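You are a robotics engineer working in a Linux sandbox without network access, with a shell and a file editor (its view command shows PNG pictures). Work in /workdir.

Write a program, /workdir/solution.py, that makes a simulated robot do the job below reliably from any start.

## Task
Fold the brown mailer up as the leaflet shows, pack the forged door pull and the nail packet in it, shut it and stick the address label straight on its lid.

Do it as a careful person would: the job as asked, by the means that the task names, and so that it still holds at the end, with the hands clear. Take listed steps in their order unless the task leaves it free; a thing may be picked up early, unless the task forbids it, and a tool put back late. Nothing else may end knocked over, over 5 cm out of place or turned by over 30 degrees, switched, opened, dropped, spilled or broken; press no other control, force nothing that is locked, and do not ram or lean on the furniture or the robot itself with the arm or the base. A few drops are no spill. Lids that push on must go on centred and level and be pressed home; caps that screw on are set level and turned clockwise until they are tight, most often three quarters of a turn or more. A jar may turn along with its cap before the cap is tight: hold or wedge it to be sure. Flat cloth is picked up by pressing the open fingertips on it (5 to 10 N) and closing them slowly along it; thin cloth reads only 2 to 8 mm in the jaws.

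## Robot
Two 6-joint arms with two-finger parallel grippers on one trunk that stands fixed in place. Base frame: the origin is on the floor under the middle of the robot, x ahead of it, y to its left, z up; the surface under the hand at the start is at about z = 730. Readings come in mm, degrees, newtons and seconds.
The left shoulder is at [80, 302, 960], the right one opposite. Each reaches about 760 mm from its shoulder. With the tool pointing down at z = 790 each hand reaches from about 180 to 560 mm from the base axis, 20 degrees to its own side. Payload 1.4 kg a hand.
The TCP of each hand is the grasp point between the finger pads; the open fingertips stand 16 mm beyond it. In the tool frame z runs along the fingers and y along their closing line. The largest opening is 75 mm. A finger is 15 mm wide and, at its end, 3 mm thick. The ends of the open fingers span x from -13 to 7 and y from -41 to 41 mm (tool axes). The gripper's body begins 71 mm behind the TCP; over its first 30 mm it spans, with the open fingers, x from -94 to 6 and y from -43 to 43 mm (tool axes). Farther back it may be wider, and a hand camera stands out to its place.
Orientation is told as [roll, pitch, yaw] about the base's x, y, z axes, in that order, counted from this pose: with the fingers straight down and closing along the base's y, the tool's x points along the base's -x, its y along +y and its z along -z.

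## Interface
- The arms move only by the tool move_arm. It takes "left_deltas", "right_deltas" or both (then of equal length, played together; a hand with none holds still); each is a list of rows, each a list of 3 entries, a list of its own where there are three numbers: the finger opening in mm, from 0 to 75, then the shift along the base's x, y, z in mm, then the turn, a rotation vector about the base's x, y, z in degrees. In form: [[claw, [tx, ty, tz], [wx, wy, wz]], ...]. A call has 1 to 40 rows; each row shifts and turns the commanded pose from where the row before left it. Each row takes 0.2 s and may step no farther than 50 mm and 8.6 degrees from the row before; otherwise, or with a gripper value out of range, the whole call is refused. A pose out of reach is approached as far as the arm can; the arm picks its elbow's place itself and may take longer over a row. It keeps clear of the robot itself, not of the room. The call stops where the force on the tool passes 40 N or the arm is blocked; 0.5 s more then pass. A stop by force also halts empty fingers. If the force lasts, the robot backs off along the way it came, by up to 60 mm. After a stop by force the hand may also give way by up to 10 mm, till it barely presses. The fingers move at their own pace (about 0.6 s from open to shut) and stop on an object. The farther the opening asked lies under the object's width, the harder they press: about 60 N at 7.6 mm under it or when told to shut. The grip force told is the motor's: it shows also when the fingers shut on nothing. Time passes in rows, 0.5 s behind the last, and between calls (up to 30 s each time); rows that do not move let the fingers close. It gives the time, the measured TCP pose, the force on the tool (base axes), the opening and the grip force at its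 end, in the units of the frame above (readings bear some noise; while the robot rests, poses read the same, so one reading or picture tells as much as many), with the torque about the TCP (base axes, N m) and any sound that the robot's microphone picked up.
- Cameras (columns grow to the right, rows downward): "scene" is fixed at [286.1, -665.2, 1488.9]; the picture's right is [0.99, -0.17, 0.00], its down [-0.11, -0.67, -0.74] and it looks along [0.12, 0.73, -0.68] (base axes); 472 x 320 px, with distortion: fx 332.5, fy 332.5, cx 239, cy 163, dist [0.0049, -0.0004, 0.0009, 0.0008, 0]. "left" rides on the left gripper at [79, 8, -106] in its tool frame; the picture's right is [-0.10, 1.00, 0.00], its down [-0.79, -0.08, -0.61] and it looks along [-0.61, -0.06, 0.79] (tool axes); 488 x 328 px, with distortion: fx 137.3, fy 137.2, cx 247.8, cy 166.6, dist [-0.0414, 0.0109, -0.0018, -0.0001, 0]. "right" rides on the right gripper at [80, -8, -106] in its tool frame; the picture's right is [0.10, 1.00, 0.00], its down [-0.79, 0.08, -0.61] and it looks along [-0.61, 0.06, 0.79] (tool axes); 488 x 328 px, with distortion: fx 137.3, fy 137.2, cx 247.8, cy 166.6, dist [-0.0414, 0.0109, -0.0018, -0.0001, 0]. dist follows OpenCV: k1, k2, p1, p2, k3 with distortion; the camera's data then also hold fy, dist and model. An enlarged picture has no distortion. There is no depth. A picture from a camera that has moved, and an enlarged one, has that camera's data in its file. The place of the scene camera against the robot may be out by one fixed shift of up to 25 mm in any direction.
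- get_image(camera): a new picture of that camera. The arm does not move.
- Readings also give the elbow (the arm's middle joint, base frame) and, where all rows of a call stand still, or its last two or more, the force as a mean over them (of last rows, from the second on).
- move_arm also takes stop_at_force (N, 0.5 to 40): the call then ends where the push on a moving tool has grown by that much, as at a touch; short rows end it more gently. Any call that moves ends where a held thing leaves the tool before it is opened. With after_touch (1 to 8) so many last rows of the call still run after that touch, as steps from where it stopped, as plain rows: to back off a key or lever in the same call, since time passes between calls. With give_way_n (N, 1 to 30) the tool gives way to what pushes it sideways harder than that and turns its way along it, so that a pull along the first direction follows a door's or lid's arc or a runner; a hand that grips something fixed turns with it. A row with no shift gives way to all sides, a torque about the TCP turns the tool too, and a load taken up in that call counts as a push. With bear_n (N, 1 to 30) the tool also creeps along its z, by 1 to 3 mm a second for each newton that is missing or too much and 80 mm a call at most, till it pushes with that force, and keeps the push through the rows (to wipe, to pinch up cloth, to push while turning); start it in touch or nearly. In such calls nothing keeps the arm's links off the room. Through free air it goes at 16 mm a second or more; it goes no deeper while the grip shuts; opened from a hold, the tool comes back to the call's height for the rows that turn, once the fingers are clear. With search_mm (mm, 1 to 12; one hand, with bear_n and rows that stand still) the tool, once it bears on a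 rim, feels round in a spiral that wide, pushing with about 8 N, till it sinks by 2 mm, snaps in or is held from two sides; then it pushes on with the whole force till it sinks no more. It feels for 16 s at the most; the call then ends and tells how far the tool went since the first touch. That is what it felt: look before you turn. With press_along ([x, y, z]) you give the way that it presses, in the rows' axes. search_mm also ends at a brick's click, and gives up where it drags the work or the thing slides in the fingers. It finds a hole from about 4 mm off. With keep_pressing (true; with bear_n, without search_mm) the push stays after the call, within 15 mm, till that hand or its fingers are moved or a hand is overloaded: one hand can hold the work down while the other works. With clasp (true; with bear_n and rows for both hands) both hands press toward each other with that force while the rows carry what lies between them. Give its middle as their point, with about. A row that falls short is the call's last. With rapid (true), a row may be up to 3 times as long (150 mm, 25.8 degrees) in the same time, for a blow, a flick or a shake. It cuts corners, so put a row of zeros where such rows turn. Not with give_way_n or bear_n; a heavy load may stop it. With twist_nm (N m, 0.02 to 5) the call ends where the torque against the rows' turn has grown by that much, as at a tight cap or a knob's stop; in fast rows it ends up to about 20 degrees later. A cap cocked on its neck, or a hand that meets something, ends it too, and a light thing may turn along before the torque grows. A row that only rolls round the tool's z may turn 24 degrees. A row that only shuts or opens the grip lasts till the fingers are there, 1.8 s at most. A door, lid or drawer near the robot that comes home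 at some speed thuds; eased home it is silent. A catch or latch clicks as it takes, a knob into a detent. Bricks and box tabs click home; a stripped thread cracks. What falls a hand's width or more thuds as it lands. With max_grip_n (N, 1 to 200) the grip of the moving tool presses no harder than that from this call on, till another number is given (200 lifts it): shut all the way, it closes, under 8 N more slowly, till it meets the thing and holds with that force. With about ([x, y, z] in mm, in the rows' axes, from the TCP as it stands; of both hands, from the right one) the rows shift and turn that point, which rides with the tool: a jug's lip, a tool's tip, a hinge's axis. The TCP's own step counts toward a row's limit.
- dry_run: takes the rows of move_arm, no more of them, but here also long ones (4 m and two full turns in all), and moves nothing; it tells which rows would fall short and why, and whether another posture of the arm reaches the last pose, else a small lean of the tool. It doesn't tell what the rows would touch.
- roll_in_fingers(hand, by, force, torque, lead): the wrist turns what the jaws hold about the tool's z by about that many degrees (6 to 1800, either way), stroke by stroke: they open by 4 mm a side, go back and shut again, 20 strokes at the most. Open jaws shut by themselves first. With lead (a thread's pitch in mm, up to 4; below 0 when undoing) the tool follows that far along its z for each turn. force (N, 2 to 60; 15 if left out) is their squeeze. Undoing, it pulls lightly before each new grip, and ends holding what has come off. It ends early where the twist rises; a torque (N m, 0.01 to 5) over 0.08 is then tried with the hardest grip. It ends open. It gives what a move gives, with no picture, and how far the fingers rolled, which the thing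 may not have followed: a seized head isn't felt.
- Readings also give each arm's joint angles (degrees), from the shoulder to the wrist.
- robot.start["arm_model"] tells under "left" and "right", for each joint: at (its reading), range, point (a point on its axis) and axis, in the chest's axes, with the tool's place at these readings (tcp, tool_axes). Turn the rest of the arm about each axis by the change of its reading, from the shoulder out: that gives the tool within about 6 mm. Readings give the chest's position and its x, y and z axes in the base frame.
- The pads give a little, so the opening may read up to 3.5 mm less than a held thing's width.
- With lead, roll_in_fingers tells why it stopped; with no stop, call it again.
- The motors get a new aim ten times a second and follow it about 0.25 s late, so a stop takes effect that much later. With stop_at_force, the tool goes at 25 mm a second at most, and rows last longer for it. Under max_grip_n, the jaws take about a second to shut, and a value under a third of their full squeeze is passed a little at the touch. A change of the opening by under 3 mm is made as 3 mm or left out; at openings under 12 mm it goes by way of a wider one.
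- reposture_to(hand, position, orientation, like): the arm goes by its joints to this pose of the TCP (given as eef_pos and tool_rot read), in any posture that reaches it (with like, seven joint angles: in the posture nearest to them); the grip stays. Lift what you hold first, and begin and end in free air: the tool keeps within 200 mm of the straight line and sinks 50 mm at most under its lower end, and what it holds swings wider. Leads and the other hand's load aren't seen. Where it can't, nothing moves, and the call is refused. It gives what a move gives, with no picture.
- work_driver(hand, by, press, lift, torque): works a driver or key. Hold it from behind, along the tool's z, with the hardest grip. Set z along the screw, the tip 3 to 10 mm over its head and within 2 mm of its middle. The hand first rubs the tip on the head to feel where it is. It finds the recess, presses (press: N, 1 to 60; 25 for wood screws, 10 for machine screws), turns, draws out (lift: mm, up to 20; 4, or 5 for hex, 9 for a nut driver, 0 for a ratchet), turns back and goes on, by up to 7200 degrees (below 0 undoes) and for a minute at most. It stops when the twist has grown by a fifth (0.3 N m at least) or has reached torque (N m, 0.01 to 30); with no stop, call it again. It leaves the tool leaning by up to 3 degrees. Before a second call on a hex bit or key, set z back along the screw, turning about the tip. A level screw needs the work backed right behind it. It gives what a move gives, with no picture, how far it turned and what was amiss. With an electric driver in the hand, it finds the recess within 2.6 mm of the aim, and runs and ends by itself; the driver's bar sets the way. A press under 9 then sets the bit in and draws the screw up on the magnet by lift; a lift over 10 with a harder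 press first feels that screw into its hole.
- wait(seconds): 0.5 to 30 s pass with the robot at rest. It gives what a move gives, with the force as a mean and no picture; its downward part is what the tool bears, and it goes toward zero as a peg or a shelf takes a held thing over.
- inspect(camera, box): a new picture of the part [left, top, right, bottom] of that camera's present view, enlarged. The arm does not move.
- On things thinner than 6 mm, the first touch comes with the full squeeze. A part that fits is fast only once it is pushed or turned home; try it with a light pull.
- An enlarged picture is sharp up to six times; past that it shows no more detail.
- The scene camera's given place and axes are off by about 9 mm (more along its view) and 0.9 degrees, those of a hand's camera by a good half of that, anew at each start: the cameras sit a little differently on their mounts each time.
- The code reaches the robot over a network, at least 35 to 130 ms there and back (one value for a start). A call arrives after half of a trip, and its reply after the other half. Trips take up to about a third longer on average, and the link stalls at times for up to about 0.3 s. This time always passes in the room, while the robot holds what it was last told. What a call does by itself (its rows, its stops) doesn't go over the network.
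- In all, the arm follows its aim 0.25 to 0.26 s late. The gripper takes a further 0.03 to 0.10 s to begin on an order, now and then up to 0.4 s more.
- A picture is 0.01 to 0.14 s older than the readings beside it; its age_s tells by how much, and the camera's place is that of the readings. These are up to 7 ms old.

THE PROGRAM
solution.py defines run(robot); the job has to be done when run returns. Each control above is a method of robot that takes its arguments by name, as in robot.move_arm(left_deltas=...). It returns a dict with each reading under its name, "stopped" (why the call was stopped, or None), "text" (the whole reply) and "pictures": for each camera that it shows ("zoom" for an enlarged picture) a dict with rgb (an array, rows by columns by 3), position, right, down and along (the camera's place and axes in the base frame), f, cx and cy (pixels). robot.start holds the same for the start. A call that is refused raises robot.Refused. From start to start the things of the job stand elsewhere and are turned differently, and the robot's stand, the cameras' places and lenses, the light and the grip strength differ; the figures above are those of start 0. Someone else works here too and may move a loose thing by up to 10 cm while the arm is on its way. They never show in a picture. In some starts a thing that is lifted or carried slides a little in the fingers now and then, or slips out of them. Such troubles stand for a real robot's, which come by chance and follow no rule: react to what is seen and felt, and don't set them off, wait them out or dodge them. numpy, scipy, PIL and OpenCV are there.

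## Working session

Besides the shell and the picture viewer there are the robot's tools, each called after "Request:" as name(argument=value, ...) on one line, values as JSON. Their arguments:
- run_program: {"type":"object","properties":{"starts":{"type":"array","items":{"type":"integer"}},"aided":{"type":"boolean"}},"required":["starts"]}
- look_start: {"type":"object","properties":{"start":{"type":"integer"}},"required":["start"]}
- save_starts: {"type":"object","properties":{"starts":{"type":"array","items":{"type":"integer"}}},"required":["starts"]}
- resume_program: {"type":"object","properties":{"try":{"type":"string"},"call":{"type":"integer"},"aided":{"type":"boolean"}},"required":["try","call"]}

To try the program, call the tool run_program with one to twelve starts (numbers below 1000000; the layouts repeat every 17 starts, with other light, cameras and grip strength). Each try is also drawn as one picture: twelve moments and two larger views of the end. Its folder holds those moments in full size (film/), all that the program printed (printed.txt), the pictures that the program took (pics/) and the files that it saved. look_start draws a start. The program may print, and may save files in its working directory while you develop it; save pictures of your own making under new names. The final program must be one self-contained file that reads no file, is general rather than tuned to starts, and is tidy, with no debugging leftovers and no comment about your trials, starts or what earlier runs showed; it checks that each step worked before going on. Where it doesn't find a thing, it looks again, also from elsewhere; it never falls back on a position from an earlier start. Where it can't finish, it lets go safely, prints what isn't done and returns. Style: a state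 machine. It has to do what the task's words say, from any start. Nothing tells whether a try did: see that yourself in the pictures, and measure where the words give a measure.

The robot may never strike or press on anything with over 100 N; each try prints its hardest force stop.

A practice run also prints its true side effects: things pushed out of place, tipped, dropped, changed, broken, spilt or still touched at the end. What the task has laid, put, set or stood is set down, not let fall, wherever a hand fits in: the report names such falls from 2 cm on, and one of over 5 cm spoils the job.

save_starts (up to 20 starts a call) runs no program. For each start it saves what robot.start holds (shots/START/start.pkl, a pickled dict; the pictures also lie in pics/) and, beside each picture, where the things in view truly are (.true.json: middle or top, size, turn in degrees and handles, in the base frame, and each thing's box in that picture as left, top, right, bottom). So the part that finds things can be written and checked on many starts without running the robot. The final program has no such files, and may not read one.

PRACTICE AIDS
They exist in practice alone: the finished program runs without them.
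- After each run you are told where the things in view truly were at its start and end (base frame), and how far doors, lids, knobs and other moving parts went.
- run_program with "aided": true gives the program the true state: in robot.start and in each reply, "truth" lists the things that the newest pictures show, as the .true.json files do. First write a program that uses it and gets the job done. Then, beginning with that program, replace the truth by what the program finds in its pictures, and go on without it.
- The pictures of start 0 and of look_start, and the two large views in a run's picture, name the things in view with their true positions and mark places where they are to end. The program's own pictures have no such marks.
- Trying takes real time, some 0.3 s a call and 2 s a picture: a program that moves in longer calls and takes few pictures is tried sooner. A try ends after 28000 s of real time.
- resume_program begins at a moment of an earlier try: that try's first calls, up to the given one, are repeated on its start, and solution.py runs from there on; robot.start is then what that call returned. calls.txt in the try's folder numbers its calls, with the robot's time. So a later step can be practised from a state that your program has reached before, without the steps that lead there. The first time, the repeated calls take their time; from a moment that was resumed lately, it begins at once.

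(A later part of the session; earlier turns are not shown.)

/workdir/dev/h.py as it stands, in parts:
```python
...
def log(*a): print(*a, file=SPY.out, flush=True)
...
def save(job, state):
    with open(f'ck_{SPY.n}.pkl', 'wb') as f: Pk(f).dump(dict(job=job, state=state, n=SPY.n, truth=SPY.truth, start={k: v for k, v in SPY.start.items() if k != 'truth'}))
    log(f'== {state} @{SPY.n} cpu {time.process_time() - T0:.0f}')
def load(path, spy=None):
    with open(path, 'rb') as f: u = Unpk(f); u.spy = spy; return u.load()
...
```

Request:
run_program(starts=[0,6,9,11,13,14], aided=true)

```text
start 0: the program ran to its end; ended at 290 s after 163 calls; force stops 0; side effects: none; picture: runs/074_start0/film.png
truly, at the start (base frame, mm): brown mailer middle [461.0, 122.0, 731.0], turned -144.0 degrees; forged door pull middle [532.0, 425.0, 744.0], turned -133.0 degrees; brown mailer inside top [463.0, 119.0, 733.0], turned -144.0 degrees; nail packet middle [419.0, 307.0, 739.0], turned 31.0 degrees; address label middle [386.0, -305.0, 805.0], turned -126.0 degrees; brown mailer right inner wall middle [322.0, 22.0, 731.0], turned to 0.0 degrees (shut 90.0, open 0.0); brown mailer right wall top middle [345.0, 39.0, 731.0], turned to 0.0 degrees (shut 90.0, open 0.0); brown mailer right outer wall middle [369.0, 56.0, 731.0], turned to -0.0 degrees (shut 90.0, open 0.0); brown mailer right back ear middle [419.0, -4.0, 731.0], turned to 0.0 degrees (shut 90.0, open 0.0); brown mailer front wall middle [415.0, 187.0, 731.0], turned to 0.0 degrees (shut 90.0, open 0.0); brown mailer left front ear middle [503.0, 249.0, 731.0], turned to -0.0 degrees (shut 90.0, open 0.0); brown mailer right front ear middle [327.0, 122.0, 731.0], turned to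 -0.0 degrees (shut 90.0, open 0.0); brown mailer right lid wing middle [477.0, -62.0, 731.0], turned to 0.0 degrees (shut 90.0, open 0.0); brown mailer left outer wall middle [553.0, 189.0, 731.0], turned to -0.0 degrees (shut 90.0, open 0.0); brown mailer left wall top middle [577.0, 206.0, 731.0], turned to 0.0 degrees (shut 90.0, open 0.0); brown mailer back wall middle [508.0, 58.0, 731.0], turned to -0.0 degrees (shut 90.0, open 0.0)
truly, at the end (base frame, mm): brown mailer middle [373.0, 69.0, 732.0], turned -7.0 degrees; forged door pull middle [532.0, 425.0, 744.0], turned -133.0 degrees; brown mailer inside top [373.0, 73.0, 733.0], turned -7.0 degrees; nail packet middle [369.0, 562.0, 739.0], turned 1.0 degrees; address label middle [386.0, -305.0, 805.0], turned -126.0 degrees; brown mailer tuck flap middle [401.0, 289.0, 788.0], turned to 0.9 degrees (shut 90.0, open 0.0); brown mailer left lid wing middle [298.0, 234.0, 761.0], turned to -0.2 degrees (shut 90.0, open 0.0); brown mailer front wall middle [364.0, 1.0, 752.0], turned to 53.7 degrees (shut 90.0, open 0.0); brown mailer lid middle [392.0, 221.0, 760.0], turned to 11.3 degrees (shut 90.0, open 0.0); brown mailer left front ear middle [256.0, 16.0, 751.0], turned to 0.4 degrees (shut 90.0, open 0.0); brown mailer right front ear middle [471.0, -12.0, 751.0], turned to 0.1 degrees (shut 90.0, open 0.0); brown mailer left outer wall middle [259.0, 84.0, 732.0], turned to 0.7 degrees (shut 90.0, open 0.0); brown mailer back wall middle [383.0, 148.0, 736.0], turned to 10.5 degrees (shut 90.0, open 0.0); brown mailer right outer wall middle [486.0, 55.0, 732.0], turned to 0.6 degrees (shut 90.0, open 0.0); brown mailer right lid wing middle [487.0, 210.0, 761.0], turned to 0.3 degrees (shut 90.0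, open 0.0); brown mailer left back ear middle [275.0, 160.0, 736.0], turned to 0.3 degrees (shut 90.0, open 0.0)
truly, parts that move: brown mailer right inner wall turns from 90 (shut) to 0 (open) degrees: 0 at the start, 0 to 0 on the way, 0 at the end; brown mailer right wall top turns from 90 (shut) to 0 (open) degrees: 0 at the start, 0 to 0.1 on the way, 0.1 at the end; brown mailer right outer wall turns from 90 (shut) to 0 (open) degrees: -0 at the start, -0.2 to 1.2 on the way, 0.6 at the end; brown mailer right back ear turns from 90 (shut) to 0 (open) degrees: 0 at the start, 0 to 0.3 on the way, 0.3 at the end; brown mailer front wall turns from 90 (shut) to 0 (open) degrees: 0 at the start, 0 to 75.4 on the way, 53.7 at the end; brown mailer left front ear turns from 90 (shut) to 0 (open) degrees: -0 at the start, -0 to 0.4 on the way, 0.4 at the end; brown mailer right front ear turns from 90 (shut) to 0 (open) degrees: -0 at the start, -0.3 to 0.1 on the way, 0.1 at the end; brown mailer right lid wing turns from 90 (shut) to 0 (open) degrees: 0 at the start, 0 to 0.3 on the way, 0.3 at the end
TROUBLE #163 front_wall: the front wall does not stay upright [('step', 542), ('front_wall', 318)]
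front_wall @163 cpu 50 wall 405

start 6: the program ran to its end; ended at 255 s after 152 calls; force stops 0; side effects: none; picture: runs/074_start6/film.png
truly, at the start (base frame, mm): brown mailer middle [431.0, -50.0, 731.0], turned -57.0 degrees; forged door pull middle [513.0, 173.0, 744.0], turned 11.0 degrees; brown mailer inside top [435.0, -48.0, 733.0], turned -57.0 degrees; nail packet middle [330.0, 217.0, 739.0], turned -38.0 degrees; address label middle [514.0, -289.0, 805.0], turned -121.0 degrees; brown mailer left inner wall middle [337.0, 93.0, 731.0], turned to 0.0 degrees (shut 90.0, open 0.0); brown mailer left wall top middle [353.0, 69.0, 731.0], turned to 0.0 degrees (shut 90.0, open 0.0); brown mailer left back ear middle [437.0, 83.0, 731.0], turned to 0.0 degrees (shut 90.0, open 0.0); brown mailer left outer wall middle [369.0, 45.0, 731.0], turned to -0.0 degrees (shut 90.0, open 0.0); brown mailer left lid wing middle [512.0, 117.0, 731.0], turned to 0.0 degrees (shut 90.0, open 0.0); brown mailer left front ear middle [306.0, -2.0, 731.0], turned to -0.0 degrees (shut 90.0, open 0.0); brown mailer front wall middle [365.0, -94.0, 731.0], turned to 0.0 degrees (shut 90.0, open 0.0); brown mailer back wall middle [498.0, -6.0, 731.0], turned to -0.0 degrees (shut 90.0, open 0.0); brown mailer right front ear middle [425.0, -184.0, 731.0], turned to -0.0 degrees (shut 90.0, open 0.0); brown mailer lid middle [563.0, 36.0, 731.0], turned to -0.0 degrees (shut 90.0, open 0.0); brown mailer right outer wall middle [494.0, -145.0, 731.0], turned to -0.0 degrees (shut 90.0, open 0.0)
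truly, at the end (base frame, mm): brown mailer middle [315.0, -43.0, 732.0], turned -178.0 degrees; forged door pull middle [513.0, 173.0, 744.0], turned 11.0 degrees; brown mailer inside top [315.0, -47.0, 733.0], turned -178.0 degrees; nail packet middle [330.0, 217.0, 739.0], turned -38.0 degrees; address label middle [514.0, -289.0, 805.0], turned -121.0 degrees; brown mailer front wall middle [312.0, 36.0, 732.0], turned to 0.0 degrees (shut 90.0, open 0.0); brown mailer lid middle [322.0, -201.0, 732.0], turned to 0.6 degrees (shut 90.0, open 0.0); brown mailer tuck flap middle [324.0, -275.0, 733.0], turned to 0.6 degrees (shut 90.0, open 0.0); brown mailer right front ear middle [204.0, 30.0, 732.0], turned to 0.6 degrees (shut 90.0, open 0.0); brown mailer left front ear middle [420.0, 39.0, 732.0], turned to 1.1 degrees (shut 90.0, open 0.0); brown mailer right lid wing middle [226.0, -206.0, 732.0], turned to 0.3 degrees (shut 90.0, open 0.0); brown mailer right outer wall middle [201.0, -48.0, 731.0], turned to -0.0 degrees (shut 90.0, open 0.0); brown mailer left outer wall middle [429.0, -39.0, 732.0], turned to 0.0 degrees (shut 90.0, open 0.0); brown mailer back wall middle [318.0, -123.0, 732.0], turned to 0.0 degrees (shut 90.0, open 0.0); brown mailer left lid wing middle [417.0, -198.0, 732.0], turned to 0.5 degrees (shut 90.0, open 0.0); brown mailer right wall top middle [173.0, -49.0, 731.0], turned to 0.0 degrees (shut 90.0, open 0.0)
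truly, parts that move: brown mailer left inner wall turns from 90 (shut) to 0 (open) degrees: 0 at the start, 0 to 0.5 on the way, 0.1 at the end; brown mailer left wall top turns from 90 (shut) to 0 (open) degrees: 0 at the start, -0.4 to 0 on the way, -0.1 at the end; brown mailer left back ear turns from 90 (shut) to 0 (open) degrees: 0 at the start, 0 to 0.5 on the way, 0.5 at the end; brown mailer left outer wall turns from 90 (shut) to 0 (open) degrees: -0 at the start, -0 to 0.2 on the way, 0 at the end; brown mailer left lid wing turns from 90 (shut) to 0 (open) degrees: 0 at the start, 0 to 0.5 on the way, 0.5 at the end; brown mailer left front ear turns from 90 (shut) to 0 (open) degrees: -0 at the start, -0 to 1.2 on the way, 1.1 at the end; brown mailer front wall turns from 90 (shut) to 0 (open) degrees: 0 at the start, -0.1 to 0.2 on the way, 0 at the end; brown mailer back wall turns from 90 (shut) to 0 (open) degrees: -0 at the start, -0.1 to 0.1 on the way, 0 at the end
TROUBLE #152 curl_lid: the lid has not lifted [('step', 542), ('curl_lid', 289)]
curl_lid @152 cpu 49 wall 384

start 9: the program ran to its end; ended at 190 s after 108 calls; force stops 0; side effects: pc box is still touched; picture: runs/074_start9/film.png
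truly, at the start (base frame, mm): brown mailer middle [415.0, 78.0, 731.0], turned -111.0 degrees; forged door pull middle [519.0, 365.0, 744.0], turned 118.0 degrees; brown mailer inside top [419.0, 77.0, 733.0], turned -111.0 degrees; nail packet middle [407.0, 354.0, 739.0], turned 157.0 degrees; address label middle [586.0, -218.0, 805.0], turned -87.0 degrees; brown mailer left front ear middle [381.0, 207.0, 731.0], turned to -0.0 degrees (shut 90.0, open 0.0); brown mailer right front ear middle [303.0, 5.0, 731.0], turned to -0.0 degrees (shut 90.0, open 0.0); brown mailer left inner wall middle [477.0, 238.0, 731.0], turned to 0.0 degrees (shut 90.0, open 0.0); brown mailer right inner wall middle [353.0, -82.0, 731.0], turned to 0.0 degrees (shut 90.0, open 0.0); brown mailer left wall top middle [466.0, 211.0, 731.0], turned to 0.0 degrees (shut 90.0, open 0.0); brown mailer right wall top middle [363.0, -55.0, 731.0], turned to 0.0 degrees (shut 90.0, open 0.0); brown mailer left outer wall middle [456.0, 184.0, 731.0], turned to -0.0 degrees (shut 90.0, open 0.0); brown mailer right outer wall middle [374.0, -28.0, 731.0], turned to -0.0 degrees (shut 90.0, open 0.0); brown mailer front wall middle [341.0, 107.0, 731.0], turned to 0.0 degrees (shut 90.0, open 0.0); brown mailer right back ear middle [449.0, -51.0, 731.0], turned to 0.0 degrees (shut 90.0, open 0.0); brown mailer left back ear middle [527.0, 151.0, 731.0], turned to 0.0 degrees (shut 90.0, open 0.0)
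truly, at the end (base frame, mm): brown mailer middle [385.0, 88.0, 731.0], turned -7.0 degrees; forged door pull middle [519.0, 365.0, 744.0], turned 118.0 degrees; brown mailer inside top [385.0, 92.0, 733.0], turned -7.0 degrees; nail packet middle [409.0, 363.0, 739.0], turned 168.0 degrees; address label middle [586.0, -218.0, 805.0], turned -87.0 degrees; brown mailer front wall middle [376.0, 10.0, 732.0], turned to 0.1 degrees (shut 90.0, open 0.0); brown mailer back wall middle [394.0, 168.0, 732.0], turned to 0.3 degrees (shut 90.0, open 0.0); brown mailer left outer wall middle [271.0, 102.0, 732.0], turned to 0.1 degrees (shut 90.0, open 0.0); brown mailer left front ear middle [268.0, 23.0, 732.0], turned to 1.0 degrees (shut 90.0, open 0.0); brown mailer left back ear middle [286.0, 179.0, 732.0], turned to 0.2 degrees (shut 90.0, open 0.0); brown mailer left wall top middle [243.0, 105.0, 732.0], turned to 0.7 degrees (shut 90.0, open 0.0); brown mailer right front ear middle [483.0, -2.0, 732.0], turned to 0.4 degrees (shut 90.0, open 0.0); brown mailer right outer wall middle [498.0, 75.0, 732.0], turned to 0.0 degrees (shut 90.0, open 0.0); brown mailer left inner wall middle [215.0, 108.0, 732.0], turned to -0.0 degrees (shut 90.0, open 0.0); brown mailer lid middle [403.0, 245.0, 736.0], turned to 4.5 degrees (shut 90.0, open 0.0); brown mailer right back ear middle [501.0, 154.0, 732.0], turned to 0.2 degrees (shut 90.0, open 0.0)
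truly, parts that move: brown mailer left front ear turns from 90 (shut) to 0 (open) degrees: -0 at the start, -0 to 1.1 on the way, 1 at the end; brown mailer right front ear turns from 90 (shut) to 0 (open) degrees: -0 at the start, -0 to 0.4 on the way, 0.4 at the end; brown mailer left inner wall turns from 90 (shut) to 0 (open) degrees: 0 at the start, 0 to 0 on the way, -0 at the end; brown mailer right inner wall turns from 90 (shut) to 0 (open) degrees: 0 at the start, 0 to 0 on the way, -0 at the end; brown mailer left wall top turns from 90 (shut) to 0 (open) degrees: 0 at the start, 0 to 1.1 on the way, 0.7 at the end; brown mailer right wall top turns from 90 (shut) to 0 (open) degrees: 0 at the start, 0 to 0 on the way, -0 at the end; brown mailer left outer wall turns from 90 (shut) to 0 (open) degrees: -0 at the start, -0.1 to 0.1 on the way, 0.1 at the end; brown mailer right outer wall turns from 90 (shut) to 0 (open) degrees: -0 at the start, -0 to 0.1 on the way, 0 at the end
TROUBLE #108 front_wall: no finger has got under the front wall [('step', 542), ('front_wall', 306)]
front_wall @108 cpu 36 wall 286

start 11: the program ran to its end; ended at 147 s after 84 calls; force stops 0; side effects: none; picture: runs/074_start11/film.png
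truly, at the start (base frame, mm): brown mailer middle [388.0, 97.0, 731.0], turned 155.0 degrees; forged door pull middle [546.0, 308.0, 744.0], turned 96.0 degrees; brown mailer inside top [386.0, 93.0, 733.0], turned 155.0 degrees; nail packet middle [429.0, 301.0, 739.0], turned 3.0 degrees; address label middle [494.0, -269.0, 805.0], turned -87.0 degrees; brown mailer right lid wing middle [234.0, -7.0, 731.0], turned to 0.0 degrees (shut 90.0, open 0.0); brown mailer lid middle [321.0, -46.0, 731.0], turned to -0.0 degrees (shut 90.0, open 0.0); brown mailer right front ear middle [323.0, 213.0, 731.0], turned to -0.0 degrees (shut 90.0, open 0.0); brown mailer tuck flap middle [289.0, -113.0, 731.0], turned to -0.0 degrees (shut 90.0, open 0.0); brown mailer back wall middle [354.0, 24.0, 731.0], turned to -0.0 degrees (shut 90.0, open 0.0); brown mailer right back ear middle [256.0, 72.0, 731.0], turned to 0.0 degrees (shut 90.0, open 0.0); brown mailer right outer wall middle [284.0, 145.0, 731.0], turned to -0.0 degrees (shut 90.0, open 0.0); brown mailer right wall top middle [258.0, 157.0, 731.0], turned to 0.0 degrees (shut 90.0, open 0.0); brown mailer right inner wall middle [233.0, 169.0, 731.0], turned to 0.0 degrees (shut 90.0, open 0.0); brown mailer front wall middle [421.0, 168.0, 731.0], turned to 0.0 degrees (shut 90.0, open 0.0); brown mailer left lid wing middle [407.0, -87.0, 731.0], turned to 0.0 degrees (shut 90.0, open 0.0)
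truly, at the end (base frame, mm): brown mailer middle [323.0, 20.0, 731.0], turned 175.0 degrees; forged door pull middle [546.0, 308.0, 744.0], turned 96.0 degrees; brown mailer inside top [323.0, 17.0, 733.0], turned 175.0 degrees; nail packet middle [429.0, 301.0, 739.0], turned 3.0 degrees; address label middle [494.0, -269.0, 805.0], turned -87.0 degrees; brown mailer front wall middle [330.0, 99.0, 732.0], turned to 0.0 degrees (shut 90.0, open 0.0); brown mailer lid middle [310.0, -136.0, 732.0], turned to -0.8 degrees (shut 90.0, open 0.0); brown mailer tuck flap middle [303.0, -210.0, 732.0], turned to 1.0 degrees (shut 90.0, open 0.0); brown mailer right front ear middle [222.0, 108.0, 732.0], turned to 0.1 degrees (shut 90.0, open 0.0); brown mailer left lid wing middle [404.0, -146.0, 732.0], turned to 0.3 degrees (shut 90.0, open 0.0); brown mailer left front ear middle [438.0, 89.0, 732.0], turned to 0.2 degrees (shut 90.0, open 0.0); brown mailer right outer wall middle [210.0, 30.0, 732.0], turned to 0.0 degrees (shut 90.0, open 0.0); brown mailer right lid wing middle [214.0, -129.0, 732.0], turned to 0.1 degrees (shut 90.0, open 0.0); brown mailer back wall middle [316.0, -59.0, 732.0], turned to 0.6 degrees (shut 90.0, open 0.0); brown mailer left outer wall middle [437.0, 11.0, 732.0], turned to 0.3 degrees (shut 90.0, open 0.0); brown mailer right wall top middle [181.0, 33.0, 731.0], turned to -0.2 degrees (shut 90.0, open 0.0)
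truly, parts that move: brown mailer right lid wing turns from 90 (shut) to 0 (open) degrees: 0 at the start, 0 to 0.1 on the way, 0.1 at the end; brown mailer lid turns from 90 (shut) to 0 (open) degrees: -0 at the start, -1 to -0 on the way, -0.8 at the end; brown mailer right front ear turns from 90 (shut) to 0 (open) degrees: -0 at the start, -0 to 0.1 on the way, 0.1 at the end; brown mailer tuck flap turns from 90 (shut) to 0 (open) degrees: -0 at the start, -0.1 to 1 on the way, 1 at the end; brown mailer back wall turns from 90 (shut) to 0 (open) degrees: -0 at the start, -0 to 0.7 on the way, 0.6 at the end; brown mailer right back ear turns from 90 (shut) to 0 (open) degrees: 0 at the start, 0 to 0 on the way, 0 at the end; brown mailer right outer wall turns from 90 (shut) to 0 (open) degrees: -0 at the start, -0 to -0 on the way, 0 at the end; brown mailer right wall top turns from 90 (shut) to 0 (open) degrees: 0 at the start, -0.2 to 0 on the way, -0.2 at the end
TROUBLE #84 curl_lid: the lid has not lifted [('step', 542), ('curl_lid', 289)]
curl_lid @84 cpu 34 wall 232

start 13: the program ran to its end; ended at 186 s after 107 calls; force stops 0; side effects: none; picture: runs/074_start13/film.png
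truly, at the start (base frame, mm): brown mailer middle [439.0, 127.0, 731.0], turned 141.0 degrees; forged door pull middle [475.0, 286.0, 744.0], turned -7.0 degrees; brown mailer inside top [436.0, 124.0, 733.0], turned 141.0 degrees; nail packet middle [590.0, 365.0, 739.0], turned -127.0 degrees; address label middle [559.0, -179.0, 805.0], turned -87.0 degrees; brown mailer tuck flap middle [293.0, -54.0, 731.0], turned to -0.0 degrees (shut 90.0, open 0.0); brown mailer lid middle [340.0, 4.0, 731.0], turned to -0.0 degrees (shut 90.0, open 0.0); brown mailer right lid wing middle [265.0, 63.0, 731.0], turned to 0.0 degrees (shut 90.0, open 0.0); brown mailer right front ear middle [404.0, 256.0, 731.0], turned to -0.0 degrees (shut 90.0, open 0.0); brown mailer left lid wing middle [414.0, -57.0, 731.0], turned to 0.0 degrees (shut 90.0, open 0.0); brown mailer right inner wall middle [306.0, 234.0, 731.0], turned to 0.0 degrees (shut 90.0, open 0.0); brown mailer back wall middle [389.0, 65.0, 731.0], turned to -0.0 degrees (shut 90.0, open 0.0); brown mailer right wall top middle [328.0, 216.0, 731.0], turned to 0.0 degrees (shut 90.0, open 0.0); brown mailer right outer wall middle [350.0, 198.0, 731.0], turned to -0.0 degrees (shut 90.0, open 0.0); brown mailer right back ear middle [306.0, 134.0, 731.0], turned to 0.0 degrees (shut 90.0, open 0.0); brown mailer front wall middle [489.0, 188.0, 731.0], turned to 0.0 degrees (shut 90.0, open 0.0)
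truly, at the end (base frame, mm): brown mailer middle [368.0, -9.0, 731.0], turned -180.0 degrees; forged door pull middle [475.0, 286.0, 744.0], turned -7.0 degrees; brown mailer inside top [368.0, -13.0, 733.0], turned -180.0 degrees; nail packet middle [590.0, 365.0, 739.0], turned -127.0 degrees; address label middle [559.0, -179.0, 805.0], turned -87.0 degrees; brown mailer front wall middle [368.0, 70.0, 732.0], turned to 0.1 degrees (shut 90.0, open 0.0); brown mailer lid middle [368.0, -166.0, 732.0], turned to -1.2 degrees (shut 90.0, open 0.0); brown mailer tuck flap middle [368.0, -240.0, 732.0], turned to 1.0 degrees (shut 90.0, open 0.0); brown mailer right front ear middle [260.0, 69.0, 732.0], turned to 0.3 degrees (shut 90.0, open 0.0); brown mailer left front ear middle [477.0, 69.0, 732.0], turned to 0.1 degrees (shut 90.0, open 0.0); brown mailer right lid wing middle [273.0, -167.0, 732.0], turned to 0.1 degrees (shut 90.0, open 0.0); brown mailer left lid wing middle [464.0, -167.0, 732.0], turned to 0.1 degrees (shut 90.0, open 0.0); brown mailer right outer wall middle [254.0, -9.0, 732.0], turned to 0.1 degrees (shut 90.0, open 0.0); brown mailer back wall middle [368.0, -88.0, 732.0], turned to 0.8 degrees (shut 90.0, open 0.0); brown mailer left outer wall middle [482.0, -9.0, 732.0], turned to 0.1 degrees (shut 90.0, open 0.0); brown mailer right wall top middle [225.0, -9.0, 732.0], turned to -0.0 degrees (shut 90.0, open 0.0)
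truly, parts that move: brown mailer tuck flap turns from 90 (shut) to 0 (open) degrees: -0 at the start, -0.5 to 1 on the way, 1 at the end; brown mailer lid turns from 90 (shut) to 0 (open) degrees: -0 at the start, -1.3 to 0.1 on the way, -1.2 at the end; brown mailer right lid wing turns from 90 (shut) to 0 (open) degrees: 0 at the start, 0 to 0.1 on the way, 0.1 at the end; brown mailer right front ear turns from 90 (shut) to 0 (open) degrees: -0 at the start, -0 to 0.3 on the way, 0.3 at the end; brown mailer left lid wing turns from 90 (shut) to 0 (open) degrees: 0 at the start, 0 to 0.1 on the way, 0.1 at the end; brown mailer right inner wall turns from 90 (shut) to 0 (open) degrees: 0 at the start, 0 to 0 on the way, -0 at the end; brown mailer back wall turns from 90 (shut) to 0 (open) degrees: -0 at the start, -0 to 0.9 on the way, 0.8 at the end; brown mailer right wall top turns from 90 (shut) to 0 (open) degrees: 0 at the start, 0 to 0 on the way, -0 at the end
TROUBLE #107 curl_lid: the lid has not lifted [('step', 542), ('curl_lid', 289)]
curl_lid @107 cpu 34 wall 293

start 14: the program ran to its end; ended at 221 s after 131 calls; force stops 0; side effects: pc box is still touched; pc box front is still touched; picture: runs/074_start14/film.png
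truly, at the start (base frame, mm): brown mailer middle [369.0, 156.0, 731.0], turned 27.0 degrees; forged door pull middle [553.0, 464.0, 744.0], turned -70.0 degrees; brown mailer inside top [367.0, 160.0, 733.0], turned 27.0 degrees; nail packet middle [312.0, 448.0, 739.0], turned -19.0 degrees; address label middle [395.0, -119.0, 805.0], turned -87.0 degrees; brown mailer left front ear middle [307.0, 37.0, 731.0], turned to -0.0 degrees (shut 90.0, open 0.0); brown mailer left wall top middle [241.0, 91.0, 731.0], turned to -0.0 degrees (shut 90.0, open 0.0); brown mailer left inner wall middle [216.0, 79.0, 731.0], turned to -0.0 degrees (shut 90.0, open 0.0); brown mailer left outer wall middle [267.0, 105.0, 731.0], turned to -0.0 degrees (shut 90.0, open 0.0); brown mailer front wall middle [405.0, 86.0, 731.0], turned to 0.0 degrees (shut 90.0, open 0.0); brown mailer left back ear middle [237.0, 177.0, 731.0], turned to 0.0 degrees (shut 90.0, open 0.0); label feeder middle [456.0, -115.0, 767.0], turned -87.0 degrees; brown mailer lid middle [297.0, 297.0, 731.0], turned to -0.0 degrees (shut 90.0, open 0.0); brown mailer tuck flap middle [264.0, 363.0, 731.0], turned to -0.0 degrees (shut 90.0, open 0.0); brown mailer right lid wing middle [382.0, 341.0, 731.0], turned to 0.0 degrees (shut 90.0, open 0.0); brown mailer left lid wing middle [212.0, 254.0, 731.0], turned to 0.0 degrees (shut 90.0, open 0.0)
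truly, at the end (base frame, mm): brown mailer middle [333.0, 211.0, 731.0], turned 1.0 degrees; forged door pull middle [553.0, 464.0, 744.0], turned -70.0 degrees; brown mailer inside top [333.0, 215.0, 733.0], turned 1.0 degrees; nail packet middle [359.0, 561.0, 739.0], turned 0.0 degrees; brown mailer front wall middle [334.0, 132.0, 735.0], turned to 9.0 degrees (shut 90.0, open 0.0); brown mailer back wall middle [332.0, 291.0, 732.0], turned to 0.3 degrees (shut 90.0, open 0.0); brown mailer left outer wall middle [219.0, 209.0, 732.0], turned to 0.2 degrees (shut 90.0, open 0.0); brown mailer left front ear middle [226.0, 132.0, 735.0], turned to 0.2 degrees (shut 90.0, open 0.0); brown mailer left back ear middle [223.0, 288.0, 732.0], turned to 0.2 degrees (shut 90.0, open 0.0); brown mailer left wall top middle [190.0, 209.0, 732.0], turned to -0.0 degrees (shut 90.0, open 0.0); brown mailer right front ear middle [442.0, 135.0, 736.0], turned to 0.6 degrees (shut 90.0, open 0.0); brown mailer lid middle [331.0, 368.0, 736.0], turned to 4.5 degrees (shut 90.0, open 0.0); brown mailer right outer wall middle [447.0, 213.0, 732.0], turned to 0.1 degrees (shut 90.0, open 0.0); brown mailer left inner wall middle [162.0, 209.0, 732.0], turned to -0.0 degrees (shut 90.0, open 0.0); brown mailer right back ear middle [440.0, 291.0, 732.0], turned to 0.1 degrees (shut 90.0, open 0.0); brown mailer left lid wing middle [235.0, 368.0, 736.0], turned to 0.3 degrees (shut 90.0, open 0.0)
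truly, parts that move: brown mailer left front ear turns from 90 (shut) to 0 (open) degrees: -0 at the start, -0 to 0.2 on the way, 0.2 at the end; brown mailer left wall top turns from 90 (shut) to 0 (open) degrees: -0 at the start, -0 to -0 on the way, -0 at the end; brown mailer left inner wall turns from 90 (shut) to 0 (open) degrees: -0 at the start, -0 to -0 on the way, -0 at the end; brown mailer left outer wall turns from 90 (shut) to 0 (open) degrees: -0 at the start, -0.1 to 0.2 on the way, 0.2 at the end; brown mailer front wall turns from 90 (shut) to 0 (open) degrees: 0 at the start, 0 to 9.1 on the way, 9 at the end; brown mailer left back ear turns from 90 (shut) to 0 (open) degrees: 0 at the start, 0 to 0.2 on the way, 0.2 at the end; brown mailer lid turns from 90 (shut) to 0 (open) degrees: -0 at the start, -0 to 4.5 on the way, 4.5 at the end; brown mailer tuck flap turns from 90 (shut) to 0 (open) degrees: -0 at the start, -0 to 0.6 on the way, 0.6 at the end
TROUBLE #131 front_wall: no finger has got under the front wall [('step', 542), ('front_wall', 306)]
front_wall @131 cpu 42 wall 320
```

```bash
cd /workdir && for n in 0 6 9 11 13 14; do echo "--- $n"; grep -E "^#|^depth" runs/074_start$n/trace.txt | cut -c1-110 | tail -12 | tr '\n' ';'; echo; grep -B5 -A4 "^depth" runs/074_start$n/trace.txt | grep -v depth | sed 's/move_arm step:[0-9]*\/curl_lid//; s/ g[0-9.]*//g; s/ [0-9]*s / /; s/  */ /g' | tr '\n' ';'; echo; done
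```

```text
--- 0
#51 watch (452,123,-144)  ;#74 watch (452,123,-144)  ;#85 watch (397,90,-67)  ;#97 watch (364,69,-7)  ;#102 curl_lid (364,69,-7)  ;depth 11.7 tip [ -0.6 258.4  -5.8] [ 6.5  0.9 -3.3];#122 watch (364,68,-7) ba9 li10 ;#125 watch (364,68,-7) ba9 li10 ;#134 front_wall (364,69,-7) fr12 ba12 li10 ;#143 crease (364,69,-7) fr54 ba10 li11 ;#163 watch (364,70,-7) fr54 ba10 li11 ;
108 :277 lF[0 1 3] rF[ 1 -4 22] ;109 :277 lF[-1 2 2] rF[ 0 -4 21] ;110 :277 lF[-2 0 3] rF[ 0 -3 22] ;111 :277 lF[-1 0 4] rF[ 0 -4 21] ;112 :277 lF[-1 1 10] rF[ 0 -4 21] ;113 :279 lF[ 4 11 15] rF[ 0 -4 21] ;114 :282 lF[ 1 3 -3] rF[ 0 -4 22] ;115 wait step:542/curl_lid:284 lF[ 1 1 -2] rF[ 1 -4 21] ;116 :285 lF[-6 -2 -2] rF[ 1 -5 21] ;
--- 6
#51 watch (437,-46,-56)  ;#62 watch (391,-69,-96)  ;#73 watch (345,-43,-106)  ;#84 watch (314,-23,-135)  ;#95 watch (312,-46,-170)  ;#106 watch (317,-43,-174)  ;#117 watch (320,-42,-176)  ;#128 watch (321,-42,-177)  ;#133 curl_lid (321,-42,-177)  ;depth 7.825 tip [  1.4 261.4  -2.3] [ 2.3  1.2 -1.8];#152 watch (321,-41,-177)  ;
138 :277 lF[ 1 5 24] rF[0 0 3] ;139 :277 lF[ 1 7 24] rF[ 0 -1 3] ;140 :277 lF[ 1 5 24] rF[-1 0 4] ;141 :277 lF[ 0 6 24] rF[-3 -2 8] ;142 :277 lF[ 1 5 24] rF[-2 0 12] ;143 :279 lF[ 0 6 22] rF[ 4 -10 15] ;144 :282 lF[ 2 4 22] rF[ 1 -1 -3] ;145 wait step:542/curl_lid:284 lF[ 2 4 22] rF[ 2 0 -2] ;146 :285 lF[ 1 4 22] rF[-4 1 -2] ;
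--- 9
#51 watch (412,74,-111)  ;#62 watch (382,64,-23)  ;#73 watch (378,66,-5)  ;#78 curl_lid (378,66,-5)  ;depth 3.4 tip [  5.4 257.1   1.8] [ 3.8  2.1 -2.5];#96 watch (378,65,-5) li4 ;#99 watch (378,65,-5) li4 ;#108 front_wall (382,84,-7) li4 ;
82 :277 lF[-1 0 7] rF[ 1 -4 21] ;83 :277 lF[-3 0 8] rF[ 1 -4 22] ;84 :277 lF[-1 -1 9] rF[ 1 -5 22] ;85 :277 lF[-2 -1 9] rF[ 2 -5 22] ;86 :277 lF[-1 0 10] rF[ 2 -4 22] ;87 :279 lF[-6 7 4] rF[ 1 -3 21] ;88 :282 lF[ 0 1 -3] rF[ 1 -4 21] ;89 wait step:542/curl_lid:284 lF[ 2 0 -3] rF[ 0 -4 21] ;90 :285 lF[-8 -1 -2] rF[ 0 -5 21] ;
--- 11
#51 watch (391,94,155)  ;#62 watch (326,17,175)  ;#67 curl_lid (326,17,175)  ;depth 4.5 tip [  0.1 259.   -2.2] [ 3.5  1.4 -2.2];#84 watch (326,17,175)  ;
70 :277 lF[-1 3 18] rF[0 0 4] ;71 :277 lF[-1 4 18] rF[ 0 -1 3] ;72 :277 lF[-2 3 18] rF[0 0 3] ;73 :277 lF[-1 4 17] rF[0 0 3] ;74 :277 lF[-1 3 18] rF[-1 -1 13] ;75 :279 lF[-1 4 17] rF[ -1 -12 15] ;76 :282 lF[ 0 3 17] rF[-6 -3 -1] ;77 wait step:542/curl_lid:284 lF[ 1 3 16] rF[-5 -2 0] ;78 :285 lF[ 0 4 17] rF[4 0 1] ;
--- 13
#51 watch (432,118,140)  ;#62 watch (360,-5,173)  ;#73 watch (360,-15,177)  ;#84 watch (360,-18,179)  ;#89 curl_lid (360,-18,179)  ;depth 5.699999999999999 tip [  0.7 260.   -3. ] [ 3.2  3.5 -2.3];#107 watch (359,-17,179)  ;
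93 :277 lF[-1 5 19] rF[-1 0 4] ;94 :277 lF[ 0 6 20] rF[ 0 -1 2] ;95 :277 lF[ 0 6 19] rF[-1 -1 3] ;96 :277 lF[ 0 5 19] rF[0 0 8] ;97 :277 lF[ 0 6 20] rF[-3 -1 11] ;98 :279 lF[ 0 6 19] rF[ 1 -11 14] ;99 :282 lF[ 1 5 21] rF[-3 -1 -2] ;100 wait step:542/curl_lid:284 lF[ 1 5 20] rF[-2 -2 -2] ;101 :285 lF[ 1 5 20] rF[-5 1 -2] ;
--- 14
#51 watch (362,157,27)  ;#74 watch (362,157,27)  ;#85 watch (329,189,5)  ;#96 watch (325,196,1)  ;#101 curl_lid (325,196,1)  ;depth 5.824999999999999 tip [ -0.4 258.4  -1.3] [ 5.7 -0.1 -5. ];#119 watch (325,195,1) li4 ;#122 watch (325,195,1) li4 ;#131 front_wall (326,212,1) fr9 li4 ;
105 :277 lF[-1 -1 3] rF[ 0 -6 23] ;106 :277 lF[-1 -1 3] rF[ 1 -6 23] ;107 :277 lF[-2 -2 3] rF[ 0 -6 22] ;108 :277 lF[-2 -1 8] rF[ 1 -6 22] ;109 :277 lF[-1 -1 12] rF[ 1 -6 23] ;110 :279 lF[-1 9 16] rF[ 1 -6 24] ;111 :282 lF[ 0 1 -2] rF[ 2 -4 23] ;112 wait step:542/curl_lid:284 lF[ 1 0 -2] rF[ 2 -4 23] ;113 :285 lF[-4 -4 -2] rF[ 2 -6 22] ;
```

```bash
cd /workdir && cat > pv <<'E'
#!/usr/bin/env python3
"""./pv RUN cols scale calls... : montage of logged pictures (a call number, or a-b)"""
import sys,pickle,numpy as np,cv2
from PIL import Image
L=pickle.load(open(f'/workdir/runs/{sys.argv[1]}/log.pkl','rb')); cols,sc=int(sys.argv[2]),float(sys.argv[3]); ims=[]
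for a in sys.argv[4:]:
    lo,hi=int(a.split('-')[0]),int(a.split('-')[-1])
    for l in L:
        if lo<=l['n']<=hi:
            im=cv2.resize(l['pic']['rgb'],(int(488*sc),int(328*sc)),interpolation=cv2.INTER_AREA if sc<1 else cv2.INTER_CUBIC); cv2.putText(im,f"{l['n']} {l['cam']}",(3,14),0,.45,(255,255,0),1); ims.append(im)
while len(ims)%cols: ims.append(ims[0]*0)
Image.fromarray(np.vstack([np.hstack(ims[k:k+cols]) for k in range(0,len(ims),cols)])).save('/workdir/v/m.png')
E
cat > tr <<'E'
#!/bin/bash
# ./tr RUN from to : compact trace
awk -v a=$2 -v b=$3 '{n=$1; sub(/^#/,"",n); if (n+0>0) c=n+0; if (c>=a && c<=b) print}' runs/$1/trace.txt | sed 's/move_arm //; s/step:[0-9]*\///; s/ [0-9]*s / /; s/\[ */[/g; s/  */ /g; s/ $//' | tr '\n' ';'; echo
E
chmod +x tr; ./tr 074_start0 126 146; ./pv 074_start0 3 0.9 132-134 141-143
```

```text
126 front_wall:299/approach:169 lF[5 1 1] g74.9 rF[-1 0 2] g0.0;127 front_wall:299/approach:169 lF[0 1 2] g0.0 rF[1 0 2] g0.0;128 front_wall:300 lF[-3 0 3] g0.0 rF[0 1 2] g0.0;129 front_wall:301 lF[-3 1 3] g0.0 rF[-1 -3 5] g0.0;130 front_wall:302 lF[1 1 2] g0.0 rF[-2 -1 4] g0.0;131 front_wall:303 lF[1 4 22] g0.0 rF[-1 -1 0] g0.0;#134 front_wall (364,69,-7) fr12 ba12 li10;135 front_wall:307 lF[2 5 22] g0.0 rF[0 -6 -8] g0.0;136 front_wall:307 lF[5 5 18] g0.0 rF[0 -4 -8] g0.0;137 front_wall:312/crease:324 lF[2 4 15] g0.0 rF[-4 -8 1] g0.0;138 front_wall:312/crease:324 lF[2 2 18] g0.0 rF[-5 -4 3] g0.0;139 front_wall:312/crease:324 lF[3 3 17] g0.0 rF[-3 -4 2] g0.0;140 front_wall:312/crease:324 lF[1 4 16] g0.0 rF[0 0 3] g0.0;#143 crease (364,69,-7) fr54 ba10 li11;144 front_wall:312/crease:327 lF[2 3 17] g0.0 rF[-6 -5 2] g0.0;145 wait front_wall:312/crease:327 lF[3 4 16] g0.0 rF[-4 -3 2] g0.0;146 front_wall:312/crease:327 lF[2 2 16] g0.0 rF[-4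 -3 2] g0.0;
```

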